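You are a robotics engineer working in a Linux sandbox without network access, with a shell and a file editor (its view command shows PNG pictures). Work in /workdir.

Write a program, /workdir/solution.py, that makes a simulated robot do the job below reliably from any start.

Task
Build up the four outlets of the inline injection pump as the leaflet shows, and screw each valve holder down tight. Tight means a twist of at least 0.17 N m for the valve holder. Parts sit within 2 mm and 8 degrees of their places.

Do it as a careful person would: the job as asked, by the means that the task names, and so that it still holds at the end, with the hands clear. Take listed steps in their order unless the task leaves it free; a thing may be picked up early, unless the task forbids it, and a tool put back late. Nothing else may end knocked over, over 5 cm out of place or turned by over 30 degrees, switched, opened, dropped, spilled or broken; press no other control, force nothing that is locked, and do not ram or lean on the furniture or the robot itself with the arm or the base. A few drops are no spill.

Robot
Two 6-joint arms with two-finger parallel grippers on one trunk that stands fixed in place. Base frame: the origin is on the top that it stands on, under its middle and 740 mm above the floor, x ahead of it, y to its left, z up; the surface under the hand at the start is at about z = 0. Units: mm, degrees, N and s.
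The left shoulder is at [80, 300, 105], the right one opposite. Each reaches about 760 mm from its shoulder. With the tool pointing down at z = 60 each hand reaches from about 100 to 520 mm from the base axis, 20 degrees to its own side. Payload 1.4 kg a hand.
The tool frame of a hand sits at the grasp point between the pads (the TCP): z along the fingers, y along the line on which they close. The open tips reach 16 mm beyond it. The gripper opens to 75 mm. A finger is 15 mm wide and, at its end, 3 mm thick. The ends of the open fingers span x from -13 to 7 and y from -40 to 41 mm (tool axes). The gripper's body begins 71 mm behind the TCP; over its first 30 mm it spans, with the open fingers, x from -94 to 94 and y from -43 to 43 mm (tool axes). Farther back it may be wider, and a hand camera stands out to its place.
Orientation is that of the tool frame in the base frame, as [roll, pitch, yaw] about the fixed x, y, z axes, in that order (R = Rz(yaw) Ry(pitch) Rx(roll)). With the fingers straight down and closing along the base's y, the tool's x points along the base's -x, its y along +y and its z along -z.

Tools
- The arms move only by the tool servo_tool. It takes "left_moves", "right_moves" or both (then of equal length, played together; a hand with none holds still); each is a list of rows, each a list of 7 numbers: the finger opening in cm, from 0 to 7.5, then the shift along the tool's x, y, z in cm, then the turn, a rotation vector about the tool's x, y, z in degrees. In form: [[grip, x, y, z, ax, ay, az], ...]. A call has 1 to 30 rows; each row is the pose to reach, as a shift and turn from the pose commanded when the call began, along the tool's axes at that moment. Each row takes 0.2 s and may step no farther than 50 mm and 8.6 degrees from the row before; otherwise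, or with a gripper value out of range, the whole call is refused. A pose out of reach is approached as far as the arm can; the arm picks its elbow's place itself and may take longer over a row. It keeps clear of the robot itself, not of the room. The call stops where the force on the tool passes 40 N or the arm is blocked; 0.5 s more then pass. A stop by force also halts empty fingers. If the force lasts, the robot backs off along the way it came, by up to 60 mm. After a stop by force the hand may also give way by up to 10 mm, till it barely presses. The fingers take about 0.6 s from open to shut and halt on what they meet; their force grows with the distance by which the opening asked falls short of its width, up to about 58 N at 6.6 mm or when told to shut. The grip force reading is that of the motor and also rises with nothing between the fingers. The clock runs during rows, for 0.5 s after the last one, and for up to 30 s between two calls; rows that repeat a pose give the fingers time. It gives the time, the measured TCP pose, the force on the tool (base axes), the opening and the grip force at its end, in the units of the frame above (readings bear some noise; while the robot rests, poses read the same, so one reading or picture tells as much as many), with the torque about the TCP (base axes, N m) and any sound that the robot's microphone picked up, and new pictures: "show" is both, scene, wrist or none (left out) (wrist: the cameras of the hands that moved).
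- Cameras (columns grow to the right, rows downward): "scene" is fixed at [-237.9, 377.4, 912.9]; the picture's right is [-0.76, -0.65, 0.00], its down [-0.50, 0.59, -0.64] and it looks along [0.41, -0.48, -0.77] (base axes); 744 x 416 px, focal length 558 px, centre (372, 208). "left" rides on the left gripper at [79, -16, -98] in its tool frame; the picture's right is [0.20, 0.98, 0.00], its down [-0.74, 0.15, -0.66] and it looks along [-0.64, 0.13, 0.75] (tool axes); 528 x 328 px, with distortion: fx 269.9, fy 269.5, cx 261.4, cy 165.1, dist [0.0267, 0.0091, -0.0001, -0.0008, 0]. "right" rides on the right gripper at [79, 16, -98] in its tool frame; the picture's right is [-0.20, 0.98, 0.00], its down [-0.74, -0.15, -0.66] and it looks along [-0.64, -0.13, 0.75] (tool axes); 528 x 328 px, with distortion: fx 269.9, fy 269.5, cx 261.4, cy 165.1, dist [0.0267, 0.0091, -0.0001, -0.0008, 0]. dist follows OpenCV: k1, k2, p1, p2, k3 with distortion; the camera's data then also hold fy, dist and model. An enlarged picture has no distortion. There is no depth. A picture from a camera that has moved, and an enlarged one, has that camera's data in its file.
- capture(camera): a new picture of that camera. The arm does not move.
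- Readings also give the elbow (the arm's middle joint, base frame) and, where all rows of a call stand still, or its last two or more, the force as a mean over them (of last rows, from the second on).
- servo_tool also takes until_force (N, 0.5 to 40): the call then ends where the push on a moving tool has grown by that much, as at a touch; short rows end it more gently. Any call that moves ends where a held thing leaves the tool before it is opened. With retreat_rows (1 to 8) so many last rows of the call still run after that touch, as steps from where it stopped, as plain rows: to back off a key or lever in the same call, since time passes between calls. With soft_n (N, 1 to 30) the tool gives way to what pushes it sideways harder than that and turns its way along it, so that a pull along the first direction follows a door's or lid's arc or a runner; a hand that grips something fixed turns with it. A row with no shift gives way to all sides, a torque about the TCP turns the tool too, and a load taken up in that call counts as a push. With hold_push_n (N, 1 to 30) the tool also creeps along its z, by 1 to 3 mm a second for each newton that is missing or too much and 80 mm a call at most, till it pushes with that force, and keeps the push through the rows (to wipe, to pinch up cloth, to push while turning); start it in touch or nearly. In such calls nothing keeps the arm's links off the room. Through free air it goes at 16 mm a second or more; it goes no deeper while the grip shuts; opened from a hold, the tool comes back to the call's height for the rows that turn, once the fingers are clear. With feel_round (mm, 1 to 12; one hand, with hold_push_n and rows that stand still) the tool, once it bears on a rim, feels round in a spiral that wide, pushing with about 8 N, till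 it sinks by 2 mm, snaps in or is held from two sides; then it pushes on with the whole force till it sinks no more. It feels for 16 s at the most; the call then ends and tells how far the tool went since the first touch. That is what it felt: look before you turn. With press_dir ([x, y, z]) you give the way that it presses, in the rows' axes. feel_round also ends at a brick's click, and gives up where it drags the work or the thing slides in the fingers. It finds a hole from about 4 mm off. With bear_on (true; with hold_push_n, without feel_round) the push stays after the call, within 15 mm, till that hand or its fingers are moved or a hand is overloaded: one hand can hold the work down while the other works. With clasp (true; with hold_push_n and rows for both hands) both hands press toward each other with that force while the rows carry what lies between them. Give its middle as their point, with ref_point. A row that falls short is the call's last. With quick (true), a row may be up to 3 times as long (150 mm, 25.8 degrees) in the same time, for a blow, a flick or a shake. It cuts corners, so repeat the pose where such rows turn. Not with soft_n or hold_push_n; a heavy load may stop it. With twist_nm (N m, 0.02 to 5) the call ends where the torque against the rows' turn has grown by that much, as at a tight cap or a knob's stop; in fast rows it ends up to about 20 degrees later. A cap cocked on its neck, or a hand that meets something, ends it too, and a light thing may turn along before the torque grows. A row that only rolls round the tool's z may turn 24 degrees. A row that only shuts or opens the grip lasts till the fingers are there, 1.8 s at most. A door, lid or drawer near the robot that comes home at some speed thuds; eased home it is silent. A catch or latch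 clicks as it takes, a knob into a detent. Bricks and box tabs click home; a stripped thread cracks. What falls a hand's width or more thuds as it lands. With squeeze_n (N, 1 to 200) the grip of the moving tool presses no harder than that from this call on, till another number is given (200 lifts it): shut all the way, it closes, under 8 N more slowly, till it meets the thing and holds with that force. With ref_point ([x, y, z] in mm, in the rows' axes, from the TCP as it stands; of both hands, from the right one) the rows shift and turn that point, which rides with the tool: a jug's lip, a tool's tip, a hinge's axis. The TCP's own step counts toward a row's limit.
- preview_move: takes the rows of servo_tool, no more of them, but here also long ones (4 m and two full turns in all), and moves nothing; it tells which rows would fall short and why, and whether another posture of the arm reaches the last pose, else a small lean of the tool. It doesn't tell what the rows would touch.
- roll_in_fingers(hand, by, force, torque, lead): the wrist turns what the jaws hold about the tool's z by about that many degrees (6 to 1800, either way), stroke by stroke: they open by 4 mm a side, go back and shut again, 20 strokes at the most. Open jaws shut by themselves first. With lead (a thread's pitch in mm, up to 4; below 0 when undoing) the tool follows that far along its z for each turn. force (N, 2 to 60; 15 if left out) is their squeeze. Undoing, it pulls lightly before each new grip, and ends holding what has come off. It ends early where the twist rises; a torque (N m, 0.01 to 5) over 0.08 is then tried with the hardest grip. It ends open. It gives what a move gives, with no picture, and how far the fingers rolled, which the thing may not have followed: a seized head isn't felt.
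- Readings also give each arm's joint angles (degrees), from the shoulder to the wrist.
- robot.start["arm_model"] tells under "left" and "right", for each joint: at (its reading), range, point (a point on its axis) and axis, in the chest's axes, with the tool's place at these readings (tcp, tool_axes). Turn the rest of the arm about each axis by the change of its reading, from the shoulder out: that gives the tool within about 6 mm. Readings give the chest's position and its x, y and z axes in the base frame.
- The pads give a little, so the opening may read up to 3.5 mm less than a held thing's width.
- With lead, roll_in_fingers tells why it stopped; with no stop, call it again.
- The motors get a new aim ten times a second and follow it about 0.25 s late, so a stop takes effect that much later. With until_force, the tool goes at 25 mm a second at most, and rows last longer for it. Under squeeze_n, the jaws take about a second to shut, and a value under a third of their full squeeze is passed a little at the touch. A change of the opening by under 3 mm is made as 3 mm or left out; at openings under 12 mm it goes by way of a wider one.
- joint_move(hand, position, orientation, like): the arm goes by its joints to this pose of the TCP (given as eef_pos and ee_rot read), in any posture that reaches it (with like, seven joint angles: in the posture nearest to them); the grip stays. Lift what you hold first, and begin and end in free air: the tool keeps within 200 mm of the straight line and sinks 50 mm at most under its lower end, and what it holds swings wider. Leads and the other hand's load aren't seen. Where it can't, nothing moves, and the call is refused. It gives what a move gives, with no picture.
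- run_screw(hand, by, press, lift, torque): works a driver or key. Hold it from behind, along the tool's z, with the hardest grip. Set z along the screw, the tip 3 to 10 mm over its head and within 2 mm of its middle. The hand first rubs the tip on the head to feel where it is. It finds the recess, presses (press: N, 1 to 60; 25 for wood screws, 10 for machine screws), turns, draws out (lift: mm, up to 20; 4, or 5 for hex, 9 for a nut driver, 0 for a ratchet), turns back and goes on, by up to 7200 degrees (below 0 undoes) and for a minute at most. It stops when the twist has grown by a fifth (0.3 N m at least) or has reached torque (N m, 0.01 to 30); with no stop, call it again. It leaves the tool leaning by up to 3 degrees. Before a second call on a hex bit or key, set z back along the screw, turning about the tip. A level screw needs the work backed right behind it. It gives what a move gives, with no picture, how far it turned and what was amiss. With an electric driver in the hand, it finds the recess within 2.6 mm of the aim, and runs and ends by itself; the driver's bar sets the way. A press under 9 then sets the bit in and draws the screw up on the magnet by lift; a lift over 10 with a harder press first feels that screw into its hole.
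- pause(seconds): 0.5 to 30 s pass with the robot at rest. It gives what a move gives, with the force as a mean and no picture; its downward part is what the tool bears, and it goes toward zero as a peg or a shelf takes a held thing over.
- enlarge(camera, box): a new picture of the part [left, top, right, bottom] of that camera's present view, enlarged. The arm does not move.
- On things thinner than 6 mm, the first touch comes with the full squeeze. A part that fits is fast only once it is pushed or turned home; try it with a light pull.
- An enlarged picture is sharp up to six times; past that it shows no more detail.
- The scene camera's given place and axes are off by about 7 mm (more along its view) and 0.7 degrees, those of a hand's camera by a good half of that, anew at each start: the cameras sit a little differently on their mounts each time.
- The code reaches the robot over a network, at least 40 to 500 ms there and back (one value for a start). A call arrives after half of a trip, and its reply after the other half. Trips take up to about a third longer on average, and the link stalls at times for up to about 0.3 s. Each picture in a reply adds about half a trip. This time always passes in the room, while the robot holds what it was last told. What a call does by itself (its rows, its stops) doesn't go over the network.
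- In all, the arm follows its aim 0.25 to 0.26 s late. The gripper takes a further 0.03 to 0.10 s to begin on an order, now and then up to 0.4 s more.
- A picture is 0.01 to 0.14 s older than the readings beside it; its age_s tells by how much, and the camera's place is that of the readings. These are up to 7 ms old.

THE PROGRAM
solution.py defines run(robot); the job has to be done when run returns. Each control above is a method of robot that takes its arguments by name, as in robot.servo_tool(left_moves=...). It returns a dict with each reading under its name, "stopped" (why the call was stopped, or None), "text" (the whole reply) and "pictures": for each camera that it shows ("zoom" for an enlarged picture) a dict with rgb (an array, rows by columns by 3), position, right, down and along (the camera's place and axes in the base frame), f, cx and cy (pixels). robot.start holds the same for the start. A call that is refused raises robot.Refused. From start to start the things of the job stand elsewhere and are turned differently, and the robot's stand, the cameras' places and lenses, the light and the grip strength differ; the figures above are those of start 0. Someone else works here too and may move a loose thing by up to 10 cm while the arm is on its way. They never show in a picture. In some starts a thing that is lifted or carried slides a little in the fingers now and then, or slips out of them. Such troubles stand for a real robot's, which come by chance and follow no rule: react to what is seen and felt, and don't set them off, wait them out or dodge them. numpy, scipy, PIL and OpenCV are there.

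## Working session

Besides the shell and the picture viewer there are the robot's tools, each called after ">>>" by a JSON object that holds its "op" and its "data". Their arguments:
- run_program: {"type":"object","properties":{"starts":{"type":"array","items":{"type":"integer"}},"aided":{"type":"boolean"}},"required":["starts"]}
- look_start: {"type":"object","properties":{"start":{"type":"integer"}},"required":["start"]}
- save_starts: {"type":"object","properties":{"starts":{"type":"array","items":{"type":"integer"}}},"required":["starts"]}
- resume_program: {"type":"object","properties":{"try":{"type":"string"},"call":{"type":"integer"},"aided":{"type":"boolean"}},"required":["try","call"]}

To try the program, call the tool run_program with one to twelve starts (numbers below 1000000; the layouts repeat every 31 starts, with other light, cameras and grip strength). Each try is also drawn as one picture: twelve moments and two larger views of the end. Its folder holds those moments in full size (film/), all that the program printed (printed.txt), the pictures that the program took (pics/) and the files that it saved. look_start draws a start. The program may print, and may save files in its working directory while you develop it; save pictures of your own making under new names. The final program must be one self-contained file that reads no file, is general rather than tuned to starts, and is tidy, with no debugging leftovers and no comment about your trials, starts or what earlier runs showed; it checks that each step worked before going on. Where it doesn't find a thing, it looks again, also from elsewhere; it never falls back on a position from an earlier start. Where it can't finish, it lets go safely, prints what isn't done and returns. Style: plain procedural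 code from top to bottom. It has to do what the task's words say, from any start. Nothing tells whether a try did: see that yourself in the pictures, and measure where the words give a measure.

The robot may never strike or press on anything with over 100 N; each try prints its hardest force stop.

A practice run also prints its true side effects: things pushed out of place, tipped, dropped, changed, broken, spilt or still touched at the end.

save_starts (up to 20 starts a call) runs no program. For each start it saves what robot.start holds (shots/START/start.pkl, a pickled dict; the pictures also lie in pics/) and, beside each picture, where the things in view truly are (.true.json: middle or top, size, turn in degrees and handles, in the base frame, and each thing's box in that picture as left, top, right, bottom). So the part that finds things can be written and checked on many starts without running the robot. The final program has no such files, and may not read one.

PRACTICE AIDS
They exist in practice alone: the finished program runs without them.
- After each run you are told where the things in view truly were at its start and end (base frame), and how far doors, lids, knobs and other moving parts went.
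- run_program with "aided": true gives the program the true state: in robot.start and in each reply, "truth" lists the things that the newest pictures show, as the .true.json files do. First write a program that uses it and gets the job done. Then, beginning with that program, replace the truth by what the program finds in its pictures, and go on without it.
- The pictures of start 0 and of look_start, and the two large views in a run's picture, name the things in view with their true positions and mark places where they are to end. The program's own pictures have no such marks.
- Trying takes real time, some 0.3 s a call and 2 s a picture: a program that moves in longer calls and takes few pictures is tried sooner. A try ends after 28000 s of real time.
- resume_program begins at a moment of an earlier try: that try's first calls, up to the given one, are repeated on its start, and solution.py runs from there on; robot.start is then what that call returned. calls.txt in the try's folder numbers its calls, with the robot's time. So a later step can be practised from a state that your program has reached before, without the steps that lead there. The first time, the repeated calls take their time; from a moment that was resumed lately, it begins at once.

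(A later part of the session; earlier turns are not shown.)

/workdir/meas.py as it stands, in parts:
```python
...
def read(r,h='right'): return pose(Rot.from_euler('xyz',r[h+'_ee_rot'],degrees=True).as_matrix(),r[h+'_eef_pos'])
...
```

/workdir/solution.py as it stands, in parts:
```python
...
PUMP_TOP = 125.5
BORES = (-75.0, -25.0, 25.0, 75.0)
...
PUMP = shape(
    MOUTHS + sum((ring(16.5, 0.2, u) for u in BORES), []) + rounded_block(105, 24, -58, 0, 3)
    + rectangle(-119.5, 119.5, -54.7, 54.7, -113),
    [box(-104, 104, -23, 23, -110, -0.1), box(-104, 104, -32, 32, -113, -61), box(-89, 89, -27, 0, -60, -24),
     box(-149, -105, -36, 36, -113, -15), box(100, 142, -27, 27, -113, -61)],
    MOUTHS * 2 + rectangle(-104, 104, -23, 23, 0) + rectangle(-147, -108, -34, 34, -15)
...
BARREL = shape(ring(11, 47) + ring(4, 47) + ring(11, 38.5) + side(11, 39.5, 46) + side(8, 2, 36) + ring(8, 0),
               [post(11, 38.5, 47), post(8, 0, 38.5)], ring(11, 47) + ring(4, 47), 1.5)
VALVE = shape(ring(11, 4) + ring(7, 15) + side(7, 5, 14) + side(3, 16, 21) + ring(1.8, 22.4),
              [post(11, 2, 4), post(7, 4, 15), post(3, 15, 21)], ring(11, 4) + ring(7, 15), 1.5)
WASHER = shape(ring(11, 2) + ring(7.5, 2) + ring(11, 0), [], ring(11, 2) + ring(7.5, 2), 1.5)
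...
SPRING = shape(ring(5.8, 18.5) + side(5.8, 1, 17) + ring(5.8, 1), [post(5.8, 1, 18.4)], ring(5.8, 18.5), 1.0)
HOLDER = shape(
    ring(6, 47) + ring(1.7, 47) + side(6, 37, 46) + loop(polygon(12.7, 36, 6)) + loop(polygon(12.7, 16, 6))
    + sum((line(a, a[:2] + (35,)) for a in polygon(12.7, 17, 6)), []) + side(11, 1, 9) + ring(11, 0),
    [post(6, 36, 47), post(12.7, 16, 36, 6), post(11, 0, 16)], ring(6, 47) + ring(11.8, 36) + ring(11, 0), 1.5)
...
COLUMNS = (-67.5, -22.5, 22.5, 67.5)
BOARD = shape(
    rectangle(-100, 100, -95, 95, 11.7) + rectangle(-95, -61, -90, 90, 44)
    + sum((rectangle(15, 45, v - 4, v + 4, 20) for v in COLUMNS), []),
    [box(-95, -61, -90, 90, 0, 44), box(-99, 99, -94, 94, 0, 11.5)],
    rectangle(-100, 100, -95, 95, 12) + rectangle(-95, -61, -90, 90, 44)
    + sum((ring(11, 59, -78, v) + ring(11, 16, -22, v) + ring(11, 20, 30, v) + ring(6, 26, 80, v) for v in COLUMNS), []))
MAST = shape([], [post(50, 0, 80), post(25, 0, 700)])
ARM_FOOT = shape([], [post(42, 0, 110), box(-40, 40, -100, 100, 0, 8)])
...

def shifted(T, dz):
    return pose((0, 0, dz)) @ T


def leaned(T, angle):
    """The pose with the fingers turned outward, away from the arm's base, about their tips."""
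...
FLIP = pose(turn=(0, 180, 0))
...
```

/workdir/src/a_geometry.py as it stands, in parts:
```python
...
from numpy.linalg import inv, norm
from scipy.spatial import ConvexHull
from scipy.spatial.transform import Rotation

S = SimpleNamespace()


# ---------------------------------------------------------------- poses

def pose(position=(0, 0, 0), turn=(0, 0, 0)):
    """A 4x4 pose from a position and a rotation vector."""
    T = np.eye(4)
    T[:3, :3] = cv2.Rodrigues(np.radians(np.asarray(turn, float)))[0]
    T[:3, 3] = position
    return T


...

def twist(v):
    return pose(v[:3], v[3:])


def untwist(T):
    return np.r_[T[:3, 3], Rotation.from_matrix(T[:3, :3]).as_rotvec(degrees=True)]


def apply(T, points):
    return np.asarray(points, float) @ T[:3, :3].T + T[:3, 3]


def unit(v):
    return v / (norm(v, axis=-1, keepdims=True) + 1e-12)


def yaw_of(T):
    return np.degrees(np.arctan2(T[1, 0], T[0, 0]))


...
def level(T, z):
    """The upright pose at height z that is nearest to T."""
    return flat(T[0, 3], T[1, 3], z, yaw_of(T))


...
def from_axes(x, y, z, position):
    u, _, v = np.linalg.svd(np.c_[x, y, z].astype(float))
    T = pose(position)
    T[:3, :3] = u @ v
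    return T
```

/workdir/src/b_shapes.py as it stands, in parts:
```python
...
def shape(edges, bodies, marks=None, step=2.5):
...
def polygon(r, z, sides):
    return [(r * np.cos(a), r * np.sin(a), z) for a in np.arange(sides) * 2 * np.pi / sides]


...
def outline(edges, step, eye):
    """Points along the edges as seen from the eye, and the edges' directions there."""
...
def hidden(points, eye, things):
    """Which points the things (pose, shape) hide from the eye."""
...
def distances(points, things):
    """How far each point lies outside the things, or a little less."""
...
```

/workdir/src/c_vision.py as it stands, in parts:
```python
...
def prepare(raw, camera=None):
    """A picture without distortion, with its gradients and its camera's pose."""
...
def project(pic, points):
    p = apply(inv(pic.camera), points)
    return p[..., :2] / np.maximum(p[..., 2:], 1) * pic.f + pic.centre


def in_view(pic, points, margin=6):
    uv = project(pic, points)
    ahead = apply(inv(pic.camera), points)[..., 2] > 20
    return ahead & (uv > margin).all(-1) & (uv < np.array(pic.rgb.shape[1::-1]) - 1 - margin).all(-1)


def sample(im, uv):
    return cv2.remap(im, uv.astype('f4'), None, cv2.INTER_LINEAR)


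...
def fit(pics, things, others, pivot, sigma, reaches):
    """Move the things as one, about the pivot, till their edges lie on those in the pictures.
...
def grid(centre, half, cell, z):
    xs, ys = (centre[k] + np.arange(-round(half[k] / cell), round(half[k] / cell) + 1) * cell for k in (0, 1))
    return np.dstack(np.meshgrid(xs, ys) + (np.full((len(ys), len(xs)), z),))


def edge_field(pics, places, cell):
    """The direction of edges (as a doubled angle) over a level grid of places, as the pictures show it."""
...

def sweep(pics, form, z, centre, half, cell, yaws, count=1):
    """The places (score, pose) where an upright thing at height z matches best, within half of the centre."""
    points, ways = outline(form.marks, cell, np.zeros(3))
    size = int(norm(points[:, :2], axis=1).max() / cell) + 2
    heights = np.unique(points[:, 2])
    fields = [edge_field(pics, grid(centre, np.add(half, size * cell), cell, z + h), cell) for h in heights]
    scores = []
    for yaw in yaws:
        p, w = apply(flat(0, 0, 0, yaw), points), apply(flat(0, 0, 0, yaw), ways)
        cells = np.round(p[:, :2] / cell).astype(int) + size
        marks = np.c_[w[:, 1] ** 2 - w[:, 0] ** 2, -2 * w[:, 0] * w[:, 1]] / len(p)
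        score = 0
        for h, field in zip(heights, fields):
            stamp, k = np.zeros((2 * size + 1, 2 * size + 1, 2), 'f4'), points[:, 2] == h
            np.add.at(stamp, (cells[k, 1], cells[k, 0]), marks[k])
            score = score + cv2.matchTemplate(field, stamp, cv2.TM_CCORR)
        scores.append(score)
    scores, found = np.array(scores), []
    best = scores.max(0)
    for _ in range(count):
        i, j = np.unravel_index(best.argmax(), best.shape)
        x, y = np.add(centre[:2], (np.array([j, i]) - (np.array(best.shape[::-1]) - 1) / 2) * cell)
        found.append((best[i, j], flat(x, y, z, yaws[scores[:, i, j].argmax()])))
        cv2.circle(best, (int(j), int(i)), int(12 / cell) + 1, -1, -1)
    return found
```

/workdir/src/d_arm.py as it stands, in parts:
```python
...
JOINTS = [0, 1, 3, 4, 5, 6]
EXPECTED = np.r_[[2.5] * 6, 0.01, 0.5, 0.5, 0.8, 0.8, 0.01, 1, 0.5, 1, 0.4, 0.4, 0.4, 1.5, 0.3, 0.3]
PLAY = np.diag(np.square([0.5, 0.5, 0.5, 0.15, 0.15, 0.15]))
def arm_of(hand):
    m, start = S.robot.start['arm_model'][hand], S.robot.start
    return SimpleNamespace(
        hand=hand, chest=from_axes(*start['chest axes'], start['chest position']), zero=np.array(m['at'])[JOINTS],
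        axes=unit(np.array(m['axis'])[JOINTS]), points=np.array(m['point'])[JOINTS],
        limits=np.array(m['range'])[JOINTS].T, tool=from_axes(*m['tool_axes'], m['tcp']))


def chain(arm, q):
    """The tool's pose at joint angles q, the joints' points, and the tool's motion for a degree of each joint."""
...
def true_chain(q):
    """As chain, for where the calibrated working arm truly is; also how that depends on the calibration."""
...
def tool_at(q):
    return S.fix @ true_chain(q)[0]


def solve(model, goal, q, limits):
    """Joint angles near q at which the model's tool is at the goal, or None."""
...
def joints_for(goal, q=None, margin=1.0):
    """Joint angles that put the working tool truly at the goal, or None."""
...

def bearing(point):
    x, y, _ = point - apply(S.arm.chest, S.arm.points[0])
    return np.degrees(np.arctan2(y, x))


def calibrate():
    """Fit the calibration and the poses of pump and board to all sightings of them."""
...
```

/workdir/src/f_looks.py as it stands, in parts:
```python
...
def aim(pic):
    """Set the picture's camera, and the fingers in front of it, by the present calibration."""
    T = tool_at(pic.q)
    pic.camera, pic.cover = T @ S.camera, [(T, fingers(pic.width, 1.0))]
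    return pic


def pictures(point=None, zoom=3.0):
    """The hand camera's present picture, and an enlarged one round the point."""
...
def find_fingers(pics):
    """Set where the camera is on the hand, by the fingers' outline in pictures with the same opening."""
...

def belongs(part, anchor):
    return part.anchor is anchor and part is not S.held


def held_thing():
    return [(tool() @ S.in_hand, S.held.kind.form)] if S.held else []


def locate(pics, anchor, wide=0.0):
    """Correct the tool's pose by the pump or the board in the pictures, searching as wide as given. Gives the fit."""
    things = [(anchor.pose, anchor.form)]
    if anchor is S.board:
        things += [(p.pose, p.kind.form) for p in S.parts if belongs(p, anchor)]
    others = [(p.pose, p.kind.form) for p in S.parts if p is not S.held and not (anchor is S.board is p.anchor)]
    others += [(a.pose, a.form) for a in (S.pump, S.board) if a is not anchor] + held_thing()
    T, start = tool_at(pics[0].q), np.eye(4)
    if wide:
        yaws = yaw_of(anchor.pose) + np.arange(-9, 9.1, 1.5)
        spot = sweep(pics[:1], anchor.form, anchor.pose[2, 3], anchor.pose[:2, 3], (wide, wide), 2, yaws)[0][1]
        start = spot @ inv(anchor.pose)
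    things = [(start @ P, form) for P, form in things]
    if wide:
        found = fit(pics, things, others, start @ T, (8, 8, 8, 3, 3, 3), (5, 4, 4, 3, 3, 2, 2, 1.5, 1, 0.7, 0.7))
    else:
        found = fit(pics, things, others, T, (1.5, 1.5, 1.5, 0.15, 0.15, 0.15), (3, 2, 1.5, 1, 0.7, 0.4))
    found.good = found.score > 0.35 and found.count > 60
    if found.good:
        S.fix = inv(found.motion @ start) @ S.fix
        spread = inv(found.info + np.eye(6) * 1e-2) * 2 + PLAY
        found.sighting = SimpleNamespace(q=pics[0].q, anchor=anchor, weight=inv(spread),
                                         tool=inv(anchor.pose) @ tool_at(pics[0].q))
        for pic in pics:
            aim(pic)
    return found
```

View /tmp/m1.png

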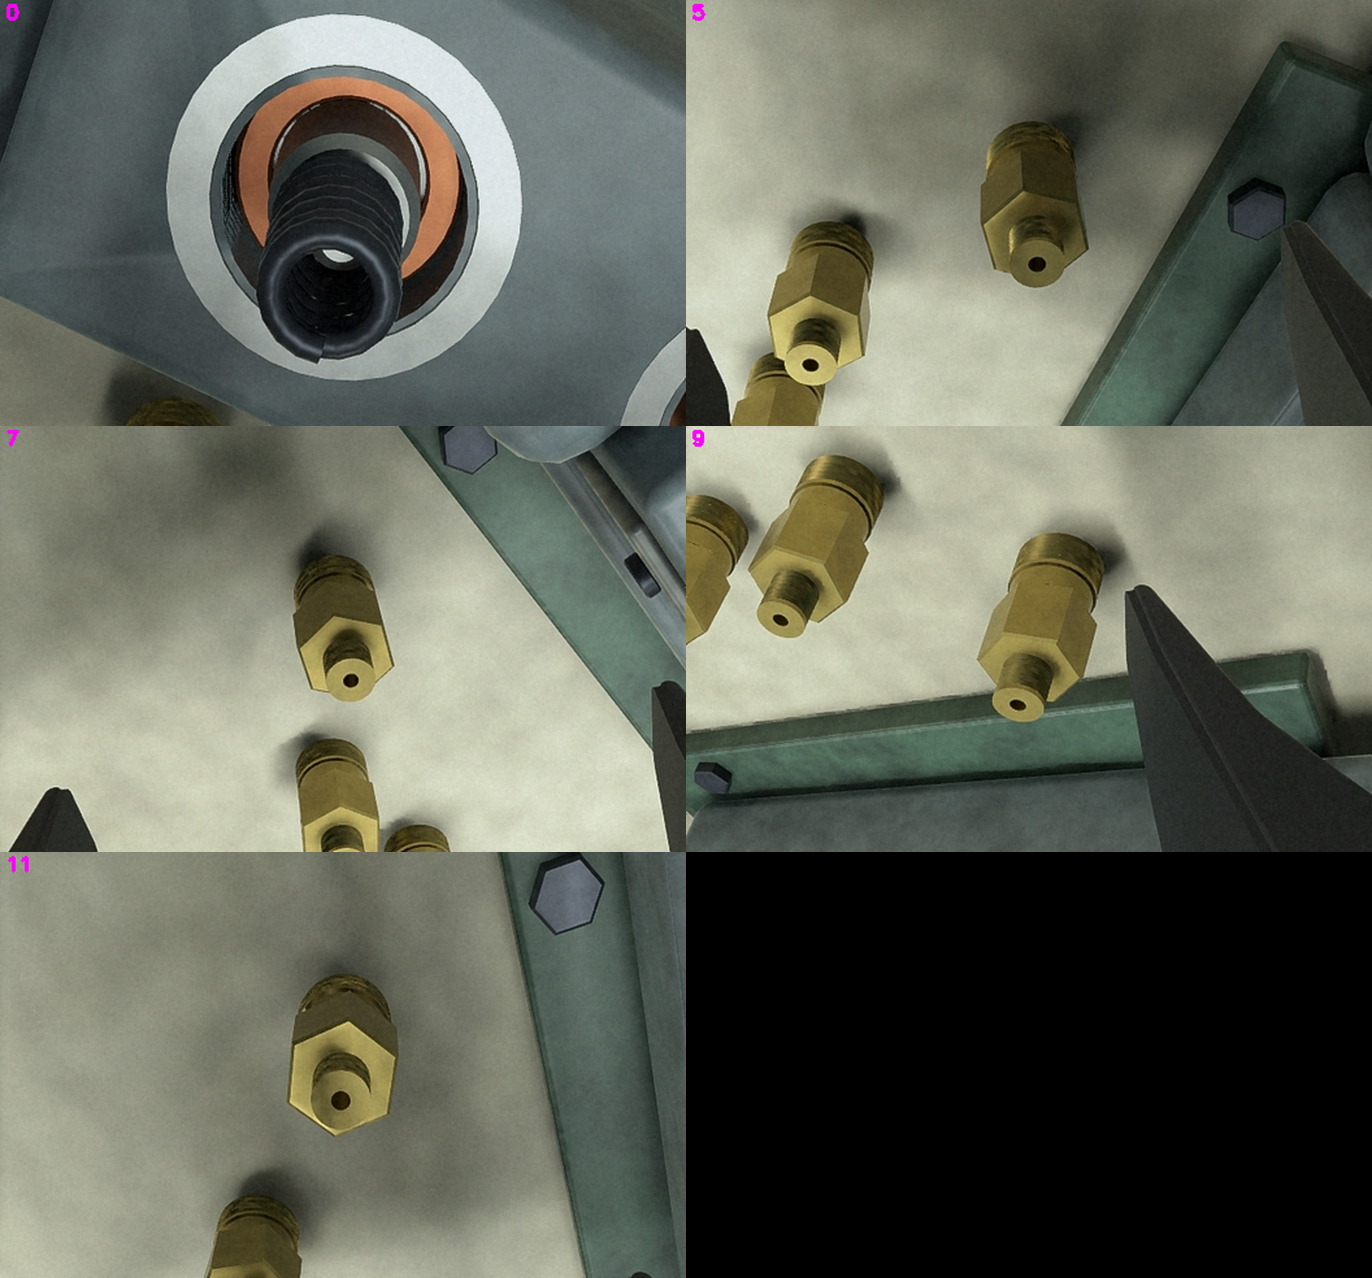

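```bash
cd /workdir && python3 - <<'E'
import re
a=open('src/a_geometry.py').read()
a=a.replace('''S = SimpleNamespace()

''','''S = SimpleNamespace()


def need(condition, trouble):
    if not condition:
        raise RuntimeError(trouble)

''')
a=a.replace('''def twist(v):''','''def shifted(T, dz):
    return pose((0, 0, dz)) @ T


def twist(v):''')
a=a.replace("from scipy.spatial import ConvexHull","from scipy.spatial import ConvexHull")
open('src/a_geometry.py','w').write(a)
c=open('src/c_vision.py').read()
i=c.index('def sweep(')
c=c[:i]+'''def match(field, points, ways, size):
    """How well edges through the points (in cells, within size) match the field, at each shift."""
    cells, (x, y) = np.round(points[:, :2]).astype(int).clip(-size, size) + size, unit(ways[:, :2]).T
    stamp = np.zeros((2 * size + 1, 2 * size + 1, 2), 'f4')
    np.add.at(stamp, (cells[:, 1], cells[:, 0]), np.c_[y * y - x * x, -2 * x * y])
    return cv2.matchTemplate(field, stamp, cv2.TM_CCORR)


def sweep(pics, form, centre, half, cell, yaws):
    """The upright pose within half of the centre at which the thing's marks match best."""
    points, ways = outline(form.marks, cell, np.zeros(3))
    size = int(norm(points[:, :2], axis=1).max() / cell) + 2
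    layers = [(points[:, 2] == h, edge_field(pics, grid(centre, np.add(half, size * cell), cell, centre[2] + h), cell))
              for h in np.unique(points[:, 2])]
    scores = np.array([sum(match(field, apply(turn, points[k]) / cell, apply(turn, ways[k]), size) for k, field in layers)
                       for turn in (flat(0, 0, 0, yaw) for yaw in yaws)])
    n, i, j = np.unravel_index(scores.argmax(), scores.shape)
    return flat(*(centre[:2] + (np.array([j, i]) - (np.array(scores.shape[:0:-1]) - 1) / 2) * cell), centre[2], yaws[n])


def colours(pic, points):
    """The picture's brightness and colour contrasts at the points."""
    return sample(pic.im, project(pic, points)[None])[0] if len(points) else np.zeros((0, 3))


'''
open('src/c_vision.py','w').write(c)
E
cat > src/e_moves.py <<'E'
# ---------------------------------------------------------------- moves

def reading(hand):
    T = pose(S.reply[hand + '_eef_pos'])
    T[:3, :3] = Rotation.from_euler('xyz', S.reply[hand + '_ee_rot'], degrees=True).as_matrix()
    return T


def read_joints(arm):
    """The joint angles, made finer by the reading of the tool's pose."""
    q = np.array(S.reply[arm.hand + '_joint angles'])[JOINTS]
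    fine = solve(lambda a: chain(arm, a), reading(arm.hand), q, np.array([q - 3, q + 3]))
    return q if fine is None else fine


def note(reply):
    S.reply = reply
    S.q = read_joints(S.arm)
    S.width = reply[S.arm.hand + '_width']


def tool():
    return tool_at(S.q)


def fingertips():
    return apply(tool(), (0, 0, TIP))


def between(waypoints, mm, degrees, arm=None):
    """Joint angles along the waypoints, in steps no longer than given."""
    steps = []
    for a, b in zip(waypoints, waypoints[1:]):
        poses = [chain(arm or S.arm, q)[0] for q in np.linspace(a, b, 5)]
        size = [untwist(inv(A) @ B) for A, B in zip(poses, poses[1:])]
        n = int(4 * max(max(norm(d[:3]) / mm, norm(d[3:]) / degrees) for d in size)) + 1
        steps += list(np.linspace(a, b, n + 1)[1:])
    return steps


def play(steps, opening=None, arm=None, **options):
    """Run through the joint angles, a row each. A part that gets lost is a trouble, and so is a stop not asked for."""
    arm = arm or S.arm
    if opening is not None:
        S.opening[arm.hand] = opening
    steps = between([read_joints(arm)] + list(steps), 45, 8.2, arm)
    for k in range(0, len(steps), 30):
        origin = inv(chain(arm, read_joints(arm) if k == 0 else steps[k - 1])[0])
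        rows = [[S.opening[arm.hand] / 10, *untwist(origin @ chain(arm, q)[0]) / (10, 10, 10, 1, 1, 1)]
                for q in steps[k:k + 30]]
        asked = {key: value for key, value in options.items() if key != 'show' or k + 30 >= len(steps)}
        note(S.robot.servo_tool(**{arm.hand + '_moves': np.array(rows).tolist()}, **asked))
        if S.held and S.width < S.opening[S.arm.hand] + 2:
            name, S.held = S.held.kind.name, None
            raise RuntimeError(f'a {name} has slipped out of the fingers')
        if S.reply['stopped']:
            need('twist_nm' in options, S.reply['stopped'])
            return


def clamp(width, **options):
    play([S.q] * 3, width - 7, squeeze_n=SQUEEZE, **options)


def let_go(opening, **options):
    S.held = None
    play([S.q] * 3, opening, squeeze_n=200, **options)


def straight(goal, mm=8.0):
    """Joint angles along the straight line to the goal, as far as the arm reaches."""
    steps, start = [S.q], tool()
    d = untwist(inv(start) @ goal)
    for share in np.linspace(0, 1, int(max(norm(d[:3]) / mm, norm(d[3:]) / 5)) + 2)[1:]:
        q = joints_for(start @ twist(d * share), steps[-1], 0.0)
        if q is None:
            break
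        steps.append(q)
    return steps[1:] or steps


def rise(height):
    play(straight(shifted(tool(), height)))


def creep(goal, **options):
    steps = straight(goal, 1.5)
    play(steps + steps[-1:], **options)


def settle(goal, **options):
    """Go to a goal nearby and rock the joints about it ever less, so that friction leaves them on it."""
    q = joints_for(goal, S.q, 0.0)
    need(q is not None, 'a place is out of reach')
    rocking = [q + share * np.array([0.5, 0.4, -0.8, 0.6, 0.8, 0.8]) for share in (1, -0.8, 0.6, -0.4, 0.2)]
    play(straight(goal, 6)[:-1] + rocking + [q], **options)


def leaned(T, angle):
    """The pose with the fingers turned outward, away from the arm's base, about their tips."""
    tips, heading = apply(T, (0, 0, TIP)), np.radians(bearing(T[:3, 3]))
    return pose(tips, angle * np.array([np.sin(heading), -np.cos(heading), 0])) @ pose(-tips) @ T


def within_reach(T, q=None):
    """Joint angles for the pose, leaned as little as need be, or None."""
    for angle in range(0, 46, 3):
        found = joints_for(leaned(T, angle), q, 3.0)
        if found is not None:
            return found
    return None


# ---------------------------------------------------------------- keeping clear

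def pose_of(part):
    return part.anchor.pose @ part.place


def things(spare=None):
    """The pump, the board and the parts whose places are known, as (pose, shape)."""
    return [(a.pose, a.form) for a in (S.pump, S.board)] + [
        (pose_of(p), p.kind.form) for p in S.parts if p.anchor and p is not spare]


def obstacles(spare=None):
    """All that the hand keeps clear of. Behind the work, where the leaflets lean, it does not go at all."""
    back = max([apply(S.board.pose, BOARD.corners)[:, 0].max(), S.pump.pose[0, 3] + 90]
               + [pose_of(p)[0, 3] + 25 for p in S.parts if p.anchor])
    feet = [(flat(*foot_of(arm)[:2]), ARM_FOOT) for arm in (S.arm, S.other)]
    return things(spare) + feet + [(flat(0, 0), TABLE), (flat(0, 0), MAST), (flat(back, 0), LEAFLETS)]


def hand_points(width):
    """Points over the hand, in the tool frame."""
    points = []
    for z in (TIP, 13, 7, 0, -9, -20, -31, -43, -56, -66):
        back = np.interp(-z, (-TIP, 4, 28, 43, 56), (-5.6, -21, -42, -64, -95))
        for y in (width / 2, width / 2 + np.interp(-z, (-TIP, 5, 66), (3, 6.6, 30))):
            points += [(x, s * y, z) for x in np.linspace(back, 6.5, 4 + int(-back / 12)) for s in (1, -1)]
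    points += [(x, y, z) for x in np.linspace(-95, 8, 6) for y in (-43, -15, 15, 43) for z in (-68, -92)]
    points += [np.add(p, (-43, 0, 0)) for z in (-120, -155, -190) for p in polygon(32, z, 6)]
    points += [S.camera[:3, 3] + (3, 0, -12) + s * 18 * axis for axis in np.eye(3) for s in (1, -1)]
    return np.array(points, float)


def clearance(q, points, solids, least):
    """The hand's room at q, as a multiple of what it should have: least at the fingertips, more behind them."""
    T, joints = true_chain(q)[:2]
    p = apply(S.fix @ T, points)
    upper = joints[2] - joints[1]
    along = np.clip((p - joints[1]) @ upper / (upper @ upper), 0, 1)
    room = np.minimum(distances(p, solids), norm(p - joints[1] - np.outer(along, upper), axis=1) - 36)
    return (room / (least + 0.07 * np.clip(12 - points[:, 2], 0, 80))).min()


def route(start, goal, width):
    """The lowest free way between two postures, up, across and down, or None."""
    points, solids, best = hand_points(width), obstacles(), (0.3, None)
    if S.held:
        points = np.vstack([points, apply(inv(S.hold), S.held.kind.form.corners[::3])])
    ends = [tool_at(q) for q in (start, goal)]
    for height in (0, 45, 60, 80, 100, 130, 160, 185, 205, 225, 245, 265):
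        tops = [q if T[2, 3] >= height else within_reach(shifted(T, height - T[2, 3]), q)
                for q, T in zip((start, goal), ends)]
        if any(q is None for q in tops):
            continue
        upright = [q for q in between([start, tops[0]], 14, 8) + between([tops[1], goal], 14, 8)
                   if min(norm(tool_at(q)[:3, 3] - T[:3, 3]) for T in ends) > 12]
        room = min([clearance(q, points, solids, 9) for q in tops[:1] + between(tops, 14, 8)]
                   + [2 * clearance(q, points, solids, 1.5) for q in upright])
        if room > best[0]:
            best = (room + 0.05, [start, *tops, goal])
        if room >= 1:
            break
    return best[1]


def follow(way, opening=None, **options):
    corners = [q for k, q in enumerate(way) if k == 0 or norm(q - way[k - 1]) > 1e-6]
    steps = sum((between([a, b], 30, 7) + [b] for a, b in zip(corners, corners[1:])), [])
    play(steps + way[-1:], opening, **options)


def travel(goal, opening=None, **options):
    """Go to a pose of the tool, leaned as its reach asks, by the lowest free way."""
    S.fix = np.eye(4)
    q = within_reach(goal)
    way = None if q is None else route(S.q, q, max(S.width, opening or 0))
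    need(way, 'there is no free way')
    follow(way, opening, **options)


E
python3 - <<'E'
d=open('/workdir/src/d_arm.py').read()
d=d.replace('''def bearing(point):
    x, y, _ = point - apply(S.arm.chest, S.arm.points[0])
''','''def foot_of(arm):
    return apply(arm.chest, arm.points[0]) * (1, 1, 0)


def bearing(point):
    x, y, _ = point - foot_of(S.arm)
''')
open('/workdir/src/d_arm.py','w').write(d)
f=open('/workdir/src/f_looks.py').read()
i=f.index('def belongs(')
f=f[:i]+'''def held_thing():
    return [(tool() @ inv(S.hold), S.held.kind.form)] if S.held else []


def locate(pics, anchor, wide=0.0):
    """Correct the tool's pose by the pump or the board in the pictures, searching as wide as given. Gives the fit."""
    own = [p for p in S.parts if p.anchor is anchor is S.board]
    shown = [(anchor.pose, anchor.form)] + [(pose_of(p), p.kind.form) for p in own]
    others = [(pose_of(p), p.kind.form) for p in S.parts if p.anchor and not p.anchor is anchor is S.board]
    others += [(a.pose, a.form) for a in (S.pump, S.board) if a is not anchor] + held_thing()
    T, start = tool_at(pics[0].q), np.eye(4)
    if wide:
        yaws = yaw_of(anchor.pose) + np.arange(-9, 9.1, 1.5)
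        start = sweep(pics[:1], anchor.form, anchor.pose[:3, 3], (wide, wide), 2, yaws) @ inv(anchor.pose)
        found = fit(pics, [(start @ P, form) for P, form in shown], others, start @ T, (8, 8, 8, 3, 3, 3),
                    (5, 4, 4, 3, 3, 2, 2, 1.5, 1, 0.7, 0.7))
    else:
        found = fit(pics, shown, others, T, (1.5, 1.5, 1.5, 0.15, 0.15, 0.15), (3, 2, 1.5, 1, 0.7, 0.4))
    found.good = found.score > 0.35 and found.count > 60
    if found.good:
        S.fix = inv(found.motion @ start) @ S.fix
        spread = inv(found.info + np.eye(6) * 1e-2) * 2 + PLAY
        found.sighting = SimpleNamespace(q=pics[0].q, anchor=anchor, weight=inv(spread),
                                         tool=inv(anchor.pose) @ tool_at(pics[0].q))
        for pic in pics:
            aim(pic)
    return found


def locate_nearer(pics, point):
    """Correct the tool's pose by whichever of pump and board is nearer to the point and shows."""
    for anchor in sorted((S.pump, S.board), key=lambda a: norm(a.pose[:2, 3] - point[:2])):
        if locate(pics, anchor).good:
            break
    return pics


def look(anchor, point, zoom=3.0, learn=False):
    """Pictures round the point, with the tool's pose corrected by the anchor. To learn keeps that for calibrating."""
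    pics = pictures(point, zoom)
    if anchor is S.table:
        return locate_nearer(pics, point)
    found = locate(pics, anchor)
    if not found.good:
        found = locate(pics, anchor, 8)
    need(found.good, f'the {anchor.name} is not where it was')
    if learn:
        S.sightings.append(found.sighting)
    return pics


def viewpoint(point, turn, lean, distance):
    """The way to a posture from which the hand camera sees the point just ahead of the fingers, or None."""
    points, solids, ray = hand_points(75), obstacles(), unit(np.array([-0.45, 0, 0.89]))
    for more, farther in ((0, 0), (8, 0), (0, 25), (16, 0), (8, 25), (24, 0), (16, 30), (32, 0), (24, 50), (40, 20)):
        T = flat(0, 0, 0, bearing(point)) @ pose(turn=(0, -lean - more, 0)) @ flat(0, 0, 0, turn) @ FLIP
        T[:3, 3] = point - apply(T, S.camera[:3, 3] + (distance + farther) * ray)
        q = joints_for(T, None, 3.0)
        if q is not None and clearance(q, points, solids, 18) >= 1:
            return route(S.q, q, 75)
    return None


def views_of(point, ways, count=9, zoom=None):
    """The pictures of the point from as many of the ways (turn, lean, distance) as the arm can take, up to count."""
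    views = []
    for turn, lean, distance in ways:
        S.fix = np.eye(4)
        way = viewpoint(point, turn, lean, distance) if len(views) < count else None
        if way:
            follow(way, 75, show='wrist')
            views.append(pictures(point, zoom) if zoom else pictures())
    return views


'''
open('/workdir/src/f_looks.py','w').write(f)
E
cat > src/g_survey.py <<'E'
# ---------------------------------------------------------------- finding the work

def kind(name, form, height, home, width, waist, bite, gates, release, seat, rests, slack):
    """home: the row on the board and the height of the foot there.
    width, waist, bite: the fingers close on that width at that height, and their tips reach so far beyond it.
    gates, release, seat: the foot's heights over the pump where it may catch, where it is let go and where it sits.
    rests: the leans at which it rests on a flat top. slack: the lean from which it falls back on its foot."""
    return SimpleNamespace(**locals())


KINDS = [kind('pump barrel', BARREL, 47.3, (-78, 12), 22, 43, 5, (0, -22.5), -34, -60, (0, 85.4, 180), 3),
         kind('delivery valve', VALVE, 22.3, (-22, 12), 14, 11.3, 4.3, (0,), -5.5, -12.7, (0, 109), 28),
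         kind('copper washer', WASHER, 2, (30, 20), 22, 1, 1.5, (9.5, 3.5), 0.6, -8.5, (0,), 45),
         kind('valve spring', SPRING, 19, (80, 12), 11.5, 13, 5, (9.5,), 4, 3.3, (0, 90), 14),
         kind('valve holder', HOLDER, 47, None, 22, 27, 5, (22, 3.5), 1.5, -7, (0, 90), 10)]
SQUEEZE = 35


def bore(i, z=0.0, yaw=0.0):
    return S.pump.pose @ flat(BORES[i], 0, z, yaw)


def scene_pictures():
    """The scene camera's view, in four enlarged pieces."""
    h, w = S.robot.start['pictures']['scene']['rgb'].shape[:2]
    boxes = [[x * w, y * h, (x + 0.53) * w, (y + 0.53) * h] for x in (0, 0.47) for y in (0, 0.47)]
    return [prepare(S.robot.enlarge(camera='scene', box=b)['pictures']['zoom']) for b in boxes]


def spot(pics, anchor, centre, half, yaws):
    """Set the pump's or the board's rough pose from the pictures."""
    T = sweep(pics, anchor.form, np.r_[centre[:2], anchor.height], half, 3, yaws)
    found = fit(pics, [(T, anchor.form)], [], T, (5, 5, 0.1, 0.5, 0.5, 3), (5, 4, 3))
    anchor.pose = level(found.motion @ T, anchor.height)


def face_pump(pics):
    """Turn the pump's pose round if its governor, which has the colour of its top, shows at the other end."""
    top, governor = grid((0, 0), (100, 0), 50, 0)[0], grid((-128, 0), (10, 20), 5, -15).reshape(-1, 3)
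    poses, misfits = [S.pump.pose, S.pump.pose @ flat(0, 0, 0, 180)], []
    for T in poses:
        misfit = [1.0]
        for pic in pics:
            a, b = (p[in_view(pic, p) & ~hidden(p, pic.camera[:3, 3], pic.cover)]
                    for p in (apply(T, top), apply(T, governor)))
            if len(a):
                misfit += list(norm((colours(pic, b) - np.median(colours(pic, a), 0)) * (0.3, 1, 1), axis=1))
        misfits.append(np.mean(np.minimum(misfit, 0.4)))
    S.pump.pose = poses[np.argmin(misfits)]


def overviews(anchor):
    point = anchor.pose[:3, 3] + (-15, 0, 0)
    ways = [(-60, 0, 290), (0, 14, 290), (0, -8, 250), (60, 0, 290)] if anchor is S.board else [
        (-65, 0, 230), (0, 14, 230), (0, 0, 200), (65, 0, 230)]
    return [(anchor, view[0]) for view in views_of(point, ways)]


def measure(seen):
    """Calibrate on pictures of the pump and the board, given as (anchor, picture)."""
    earlier = S.sightings
    for wide in (45, 12):
        S.sightings = list(earlier)
        for anchor, pic in seen:
            S.fix = np.eye(4)
            found = locate([aim(pic)], anchor, wide)
            if found.good:
                S.sightings.append(found.sighting)
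        calibrate()
    for anchor, _ in seen:
        need(sum(s.anchor is anchor for s in S.sightings) > 1, f'the {anchor.name} was not found')


def find_again(anchor):
    """Find the pump or the board after it has been moved."""
    former = SimpleNamespace(**vars(anchor))
    for s in S.sightings:
        if s.anchor is anchor:
            s.anchor = former
    yaws = yaw_of(anchor.pose) + np.arange(-45, 46, 3.0)
    spot([pic for _, pic in overviews(anchor)] + scene_pictures(), anchor, anchor.pose[:3, 3], (130, 130), yaws)
    measure(overviews(anchor))


def choose_arm(hand):
    S.arm, S.other = arm_of(hand), arm_of('left' if hand == 'right' else 'right')
    raw = S.robot.start['pictures'][hand]
    note(S.robot.start)
    S.camera = inv(reading(hand)) @ from_axes(raw['right'], raw['down'], raw['along'], raw['position'])


def make_room():
    """Draw the working hand back from the leaflets, and the other one aside if it is near the board."""
    play(between([S.q, within_reach(pose((-100, 0, 50)) @ tool(), S.q)], 25, 6))
    q, T = read_joints(S.other), reading(S.other.hand)
    if abs(T[1, 3] - S.board.pose[1, 3]) < 400:
        for shift in ((-130, 0, 60), (-130, 110 * np.sign(T[1, 3]), 60)):
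            goal = solve(lambda a: chain(S.other, a), pose(shift) @ T, q, S.other.limits)
            if goal is not None:
                play(between([read_joints(S.other), goal], 25, 6, S.other), arm=S.other)


def survey():
    """Find the pump and the board, and calibrate the arm and its camera on them."""
    pics = scene_pictures()
    for anchor in (S.pump, S.board):
        spot(pics, anchor, (300, 0), (250, 820), np.arange(0, 360, 4.0))
    face_pump(pics)
    if S.pump.pose[1, 3] > 0:
        choose_arm('left')
    make_room()
    seen = overviews(S.board) + overviews(S.pump)
    find_fingers([pic for _, pic in seen])
    measure(seen)
    map_table([aim(pic) for _, pic in seen])


def begin(robot):
    S.robot, S.cal, S.fix, S.held, S.sightings = robot, np.zeros(len(EXPECTED)), np.eye(4), None, []
    S.opening, S.bare, S.taken = {'left': 75, 'right': 75}, False, False
    choose_arm('right')
    S.table = SimpleNamespace(name='table', pose=np.eye(4))
    S.pump = SimpleNamespace(name='pump', form=PUMP, height=PUMP_TOP, pose=None)
    S.board = SimpleNamespace(name='parts board', form=BOARD, height=0.0, pose=None)
    S.parts = [SimpleNamespace(kind=k, anchor=k.home and S.board, place=k.home and flat(k.home[0], v, k.home[1]),
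                               bore=None, tight=False, misses=0) for k in KINDS for v in COLUMNS]


# ---------------------------------------------------------------- the bare table

CELL = 5.0
CELLS = grid((200, 0), (350, 850), CELL, 0)


def map_table(pics):
    """Mark where the pictures show bare table, and where they show only something else."""
    places, shown = CELLS.reshape(-1, 3), []
    for pic in pics:
        eye = pic.camera[:3, 3]
        seen = in_view(pic, places) & (norm(places - eye, axis=1) < 2.2 * eye[2])
        seen[seen] = ~hidden(places[seen] + (0, 0, 1), eye, things() + pic.cover)
        uv = project(pic, CELLS)
        rough = cv2.dilate(np.sqrt((pic.gx ** 2 + pic.gy ** 2).sum(2)), None)
        shown.append((seen.reshape(CELLS.shape[:2]), sample(cv2.blur(pic.im, (3, 3)), uv), sample(rough, uv)))
    if S.bare is False:
        near = distances(places, things()).reshape(CELLS.shape[:2]) < 50
        S.beige = np.median(np.vstack([colour[seen & near] for seen, colour, _ in shown]), 0)
    for seen, colour, rough in shown:
        plain = (norm((colour - S.beige) * (0.08, 1, 1), axis=2) < 0.09) & (rough < 0.05)
        S.bare, S.taken = S.bare | seen & plain, S.taken | seen & ~plain


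def over_clutter(points):
    """Whether any of the points is low over a part of the table that is not bare."""
    cells = np.round((points[points[:, 2] < 40, :2] - CELLS[0, 0, :2]) / CELL).astype(int)
    clutter = cv2.morphologyEx((S.taken & ~S.bare).astype('u1'), cv2.MORPH_OPEN, np.ones((3, 3)))
    return clutter[cells[:, 1].clip(0, len(clutter) - 1), cells[:, 0].clip(0, len(clutter[0]) - 1)].any()


def free_spots(count):
    """Places on the bare table, in easy reach and with room about them, the best first."""
    bare = cv2.morphologyEx(S.bare.astype('u1'), cv2.MORPH_CLOSE, np.ones((2, 2)))
    room = cv2.distanceTransform(bare, cv2.DIST_L2, 3) * CELL
    reach = norm(CELLS - foot_of(S.arm), axis=2)
    usable = (room > 22) & (reach > 150) & (reach < 400)
    solids = [(T, form) for T, form in obstacles() if form is not TABLE]
    if usable.any():
        room[usable] = np.minimum(room[usable] + 10, distances(CELLS[usable] + (0, 0, 5), solids))
    merit, spots = np.where(usable & (room > 30), room - np.abs(reach - 240) / 5, -np.inf), []
    while len(spots) < count and merit.max() > -np.inf:
        spots.append(CELLS[np.unravel_index(merit.argmax(), merit.shape)])
        merit[norm(CELLS - spots[-1], axis=2) < 45] = -np.inf
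    return spots


E
```

```text
(no output)
```

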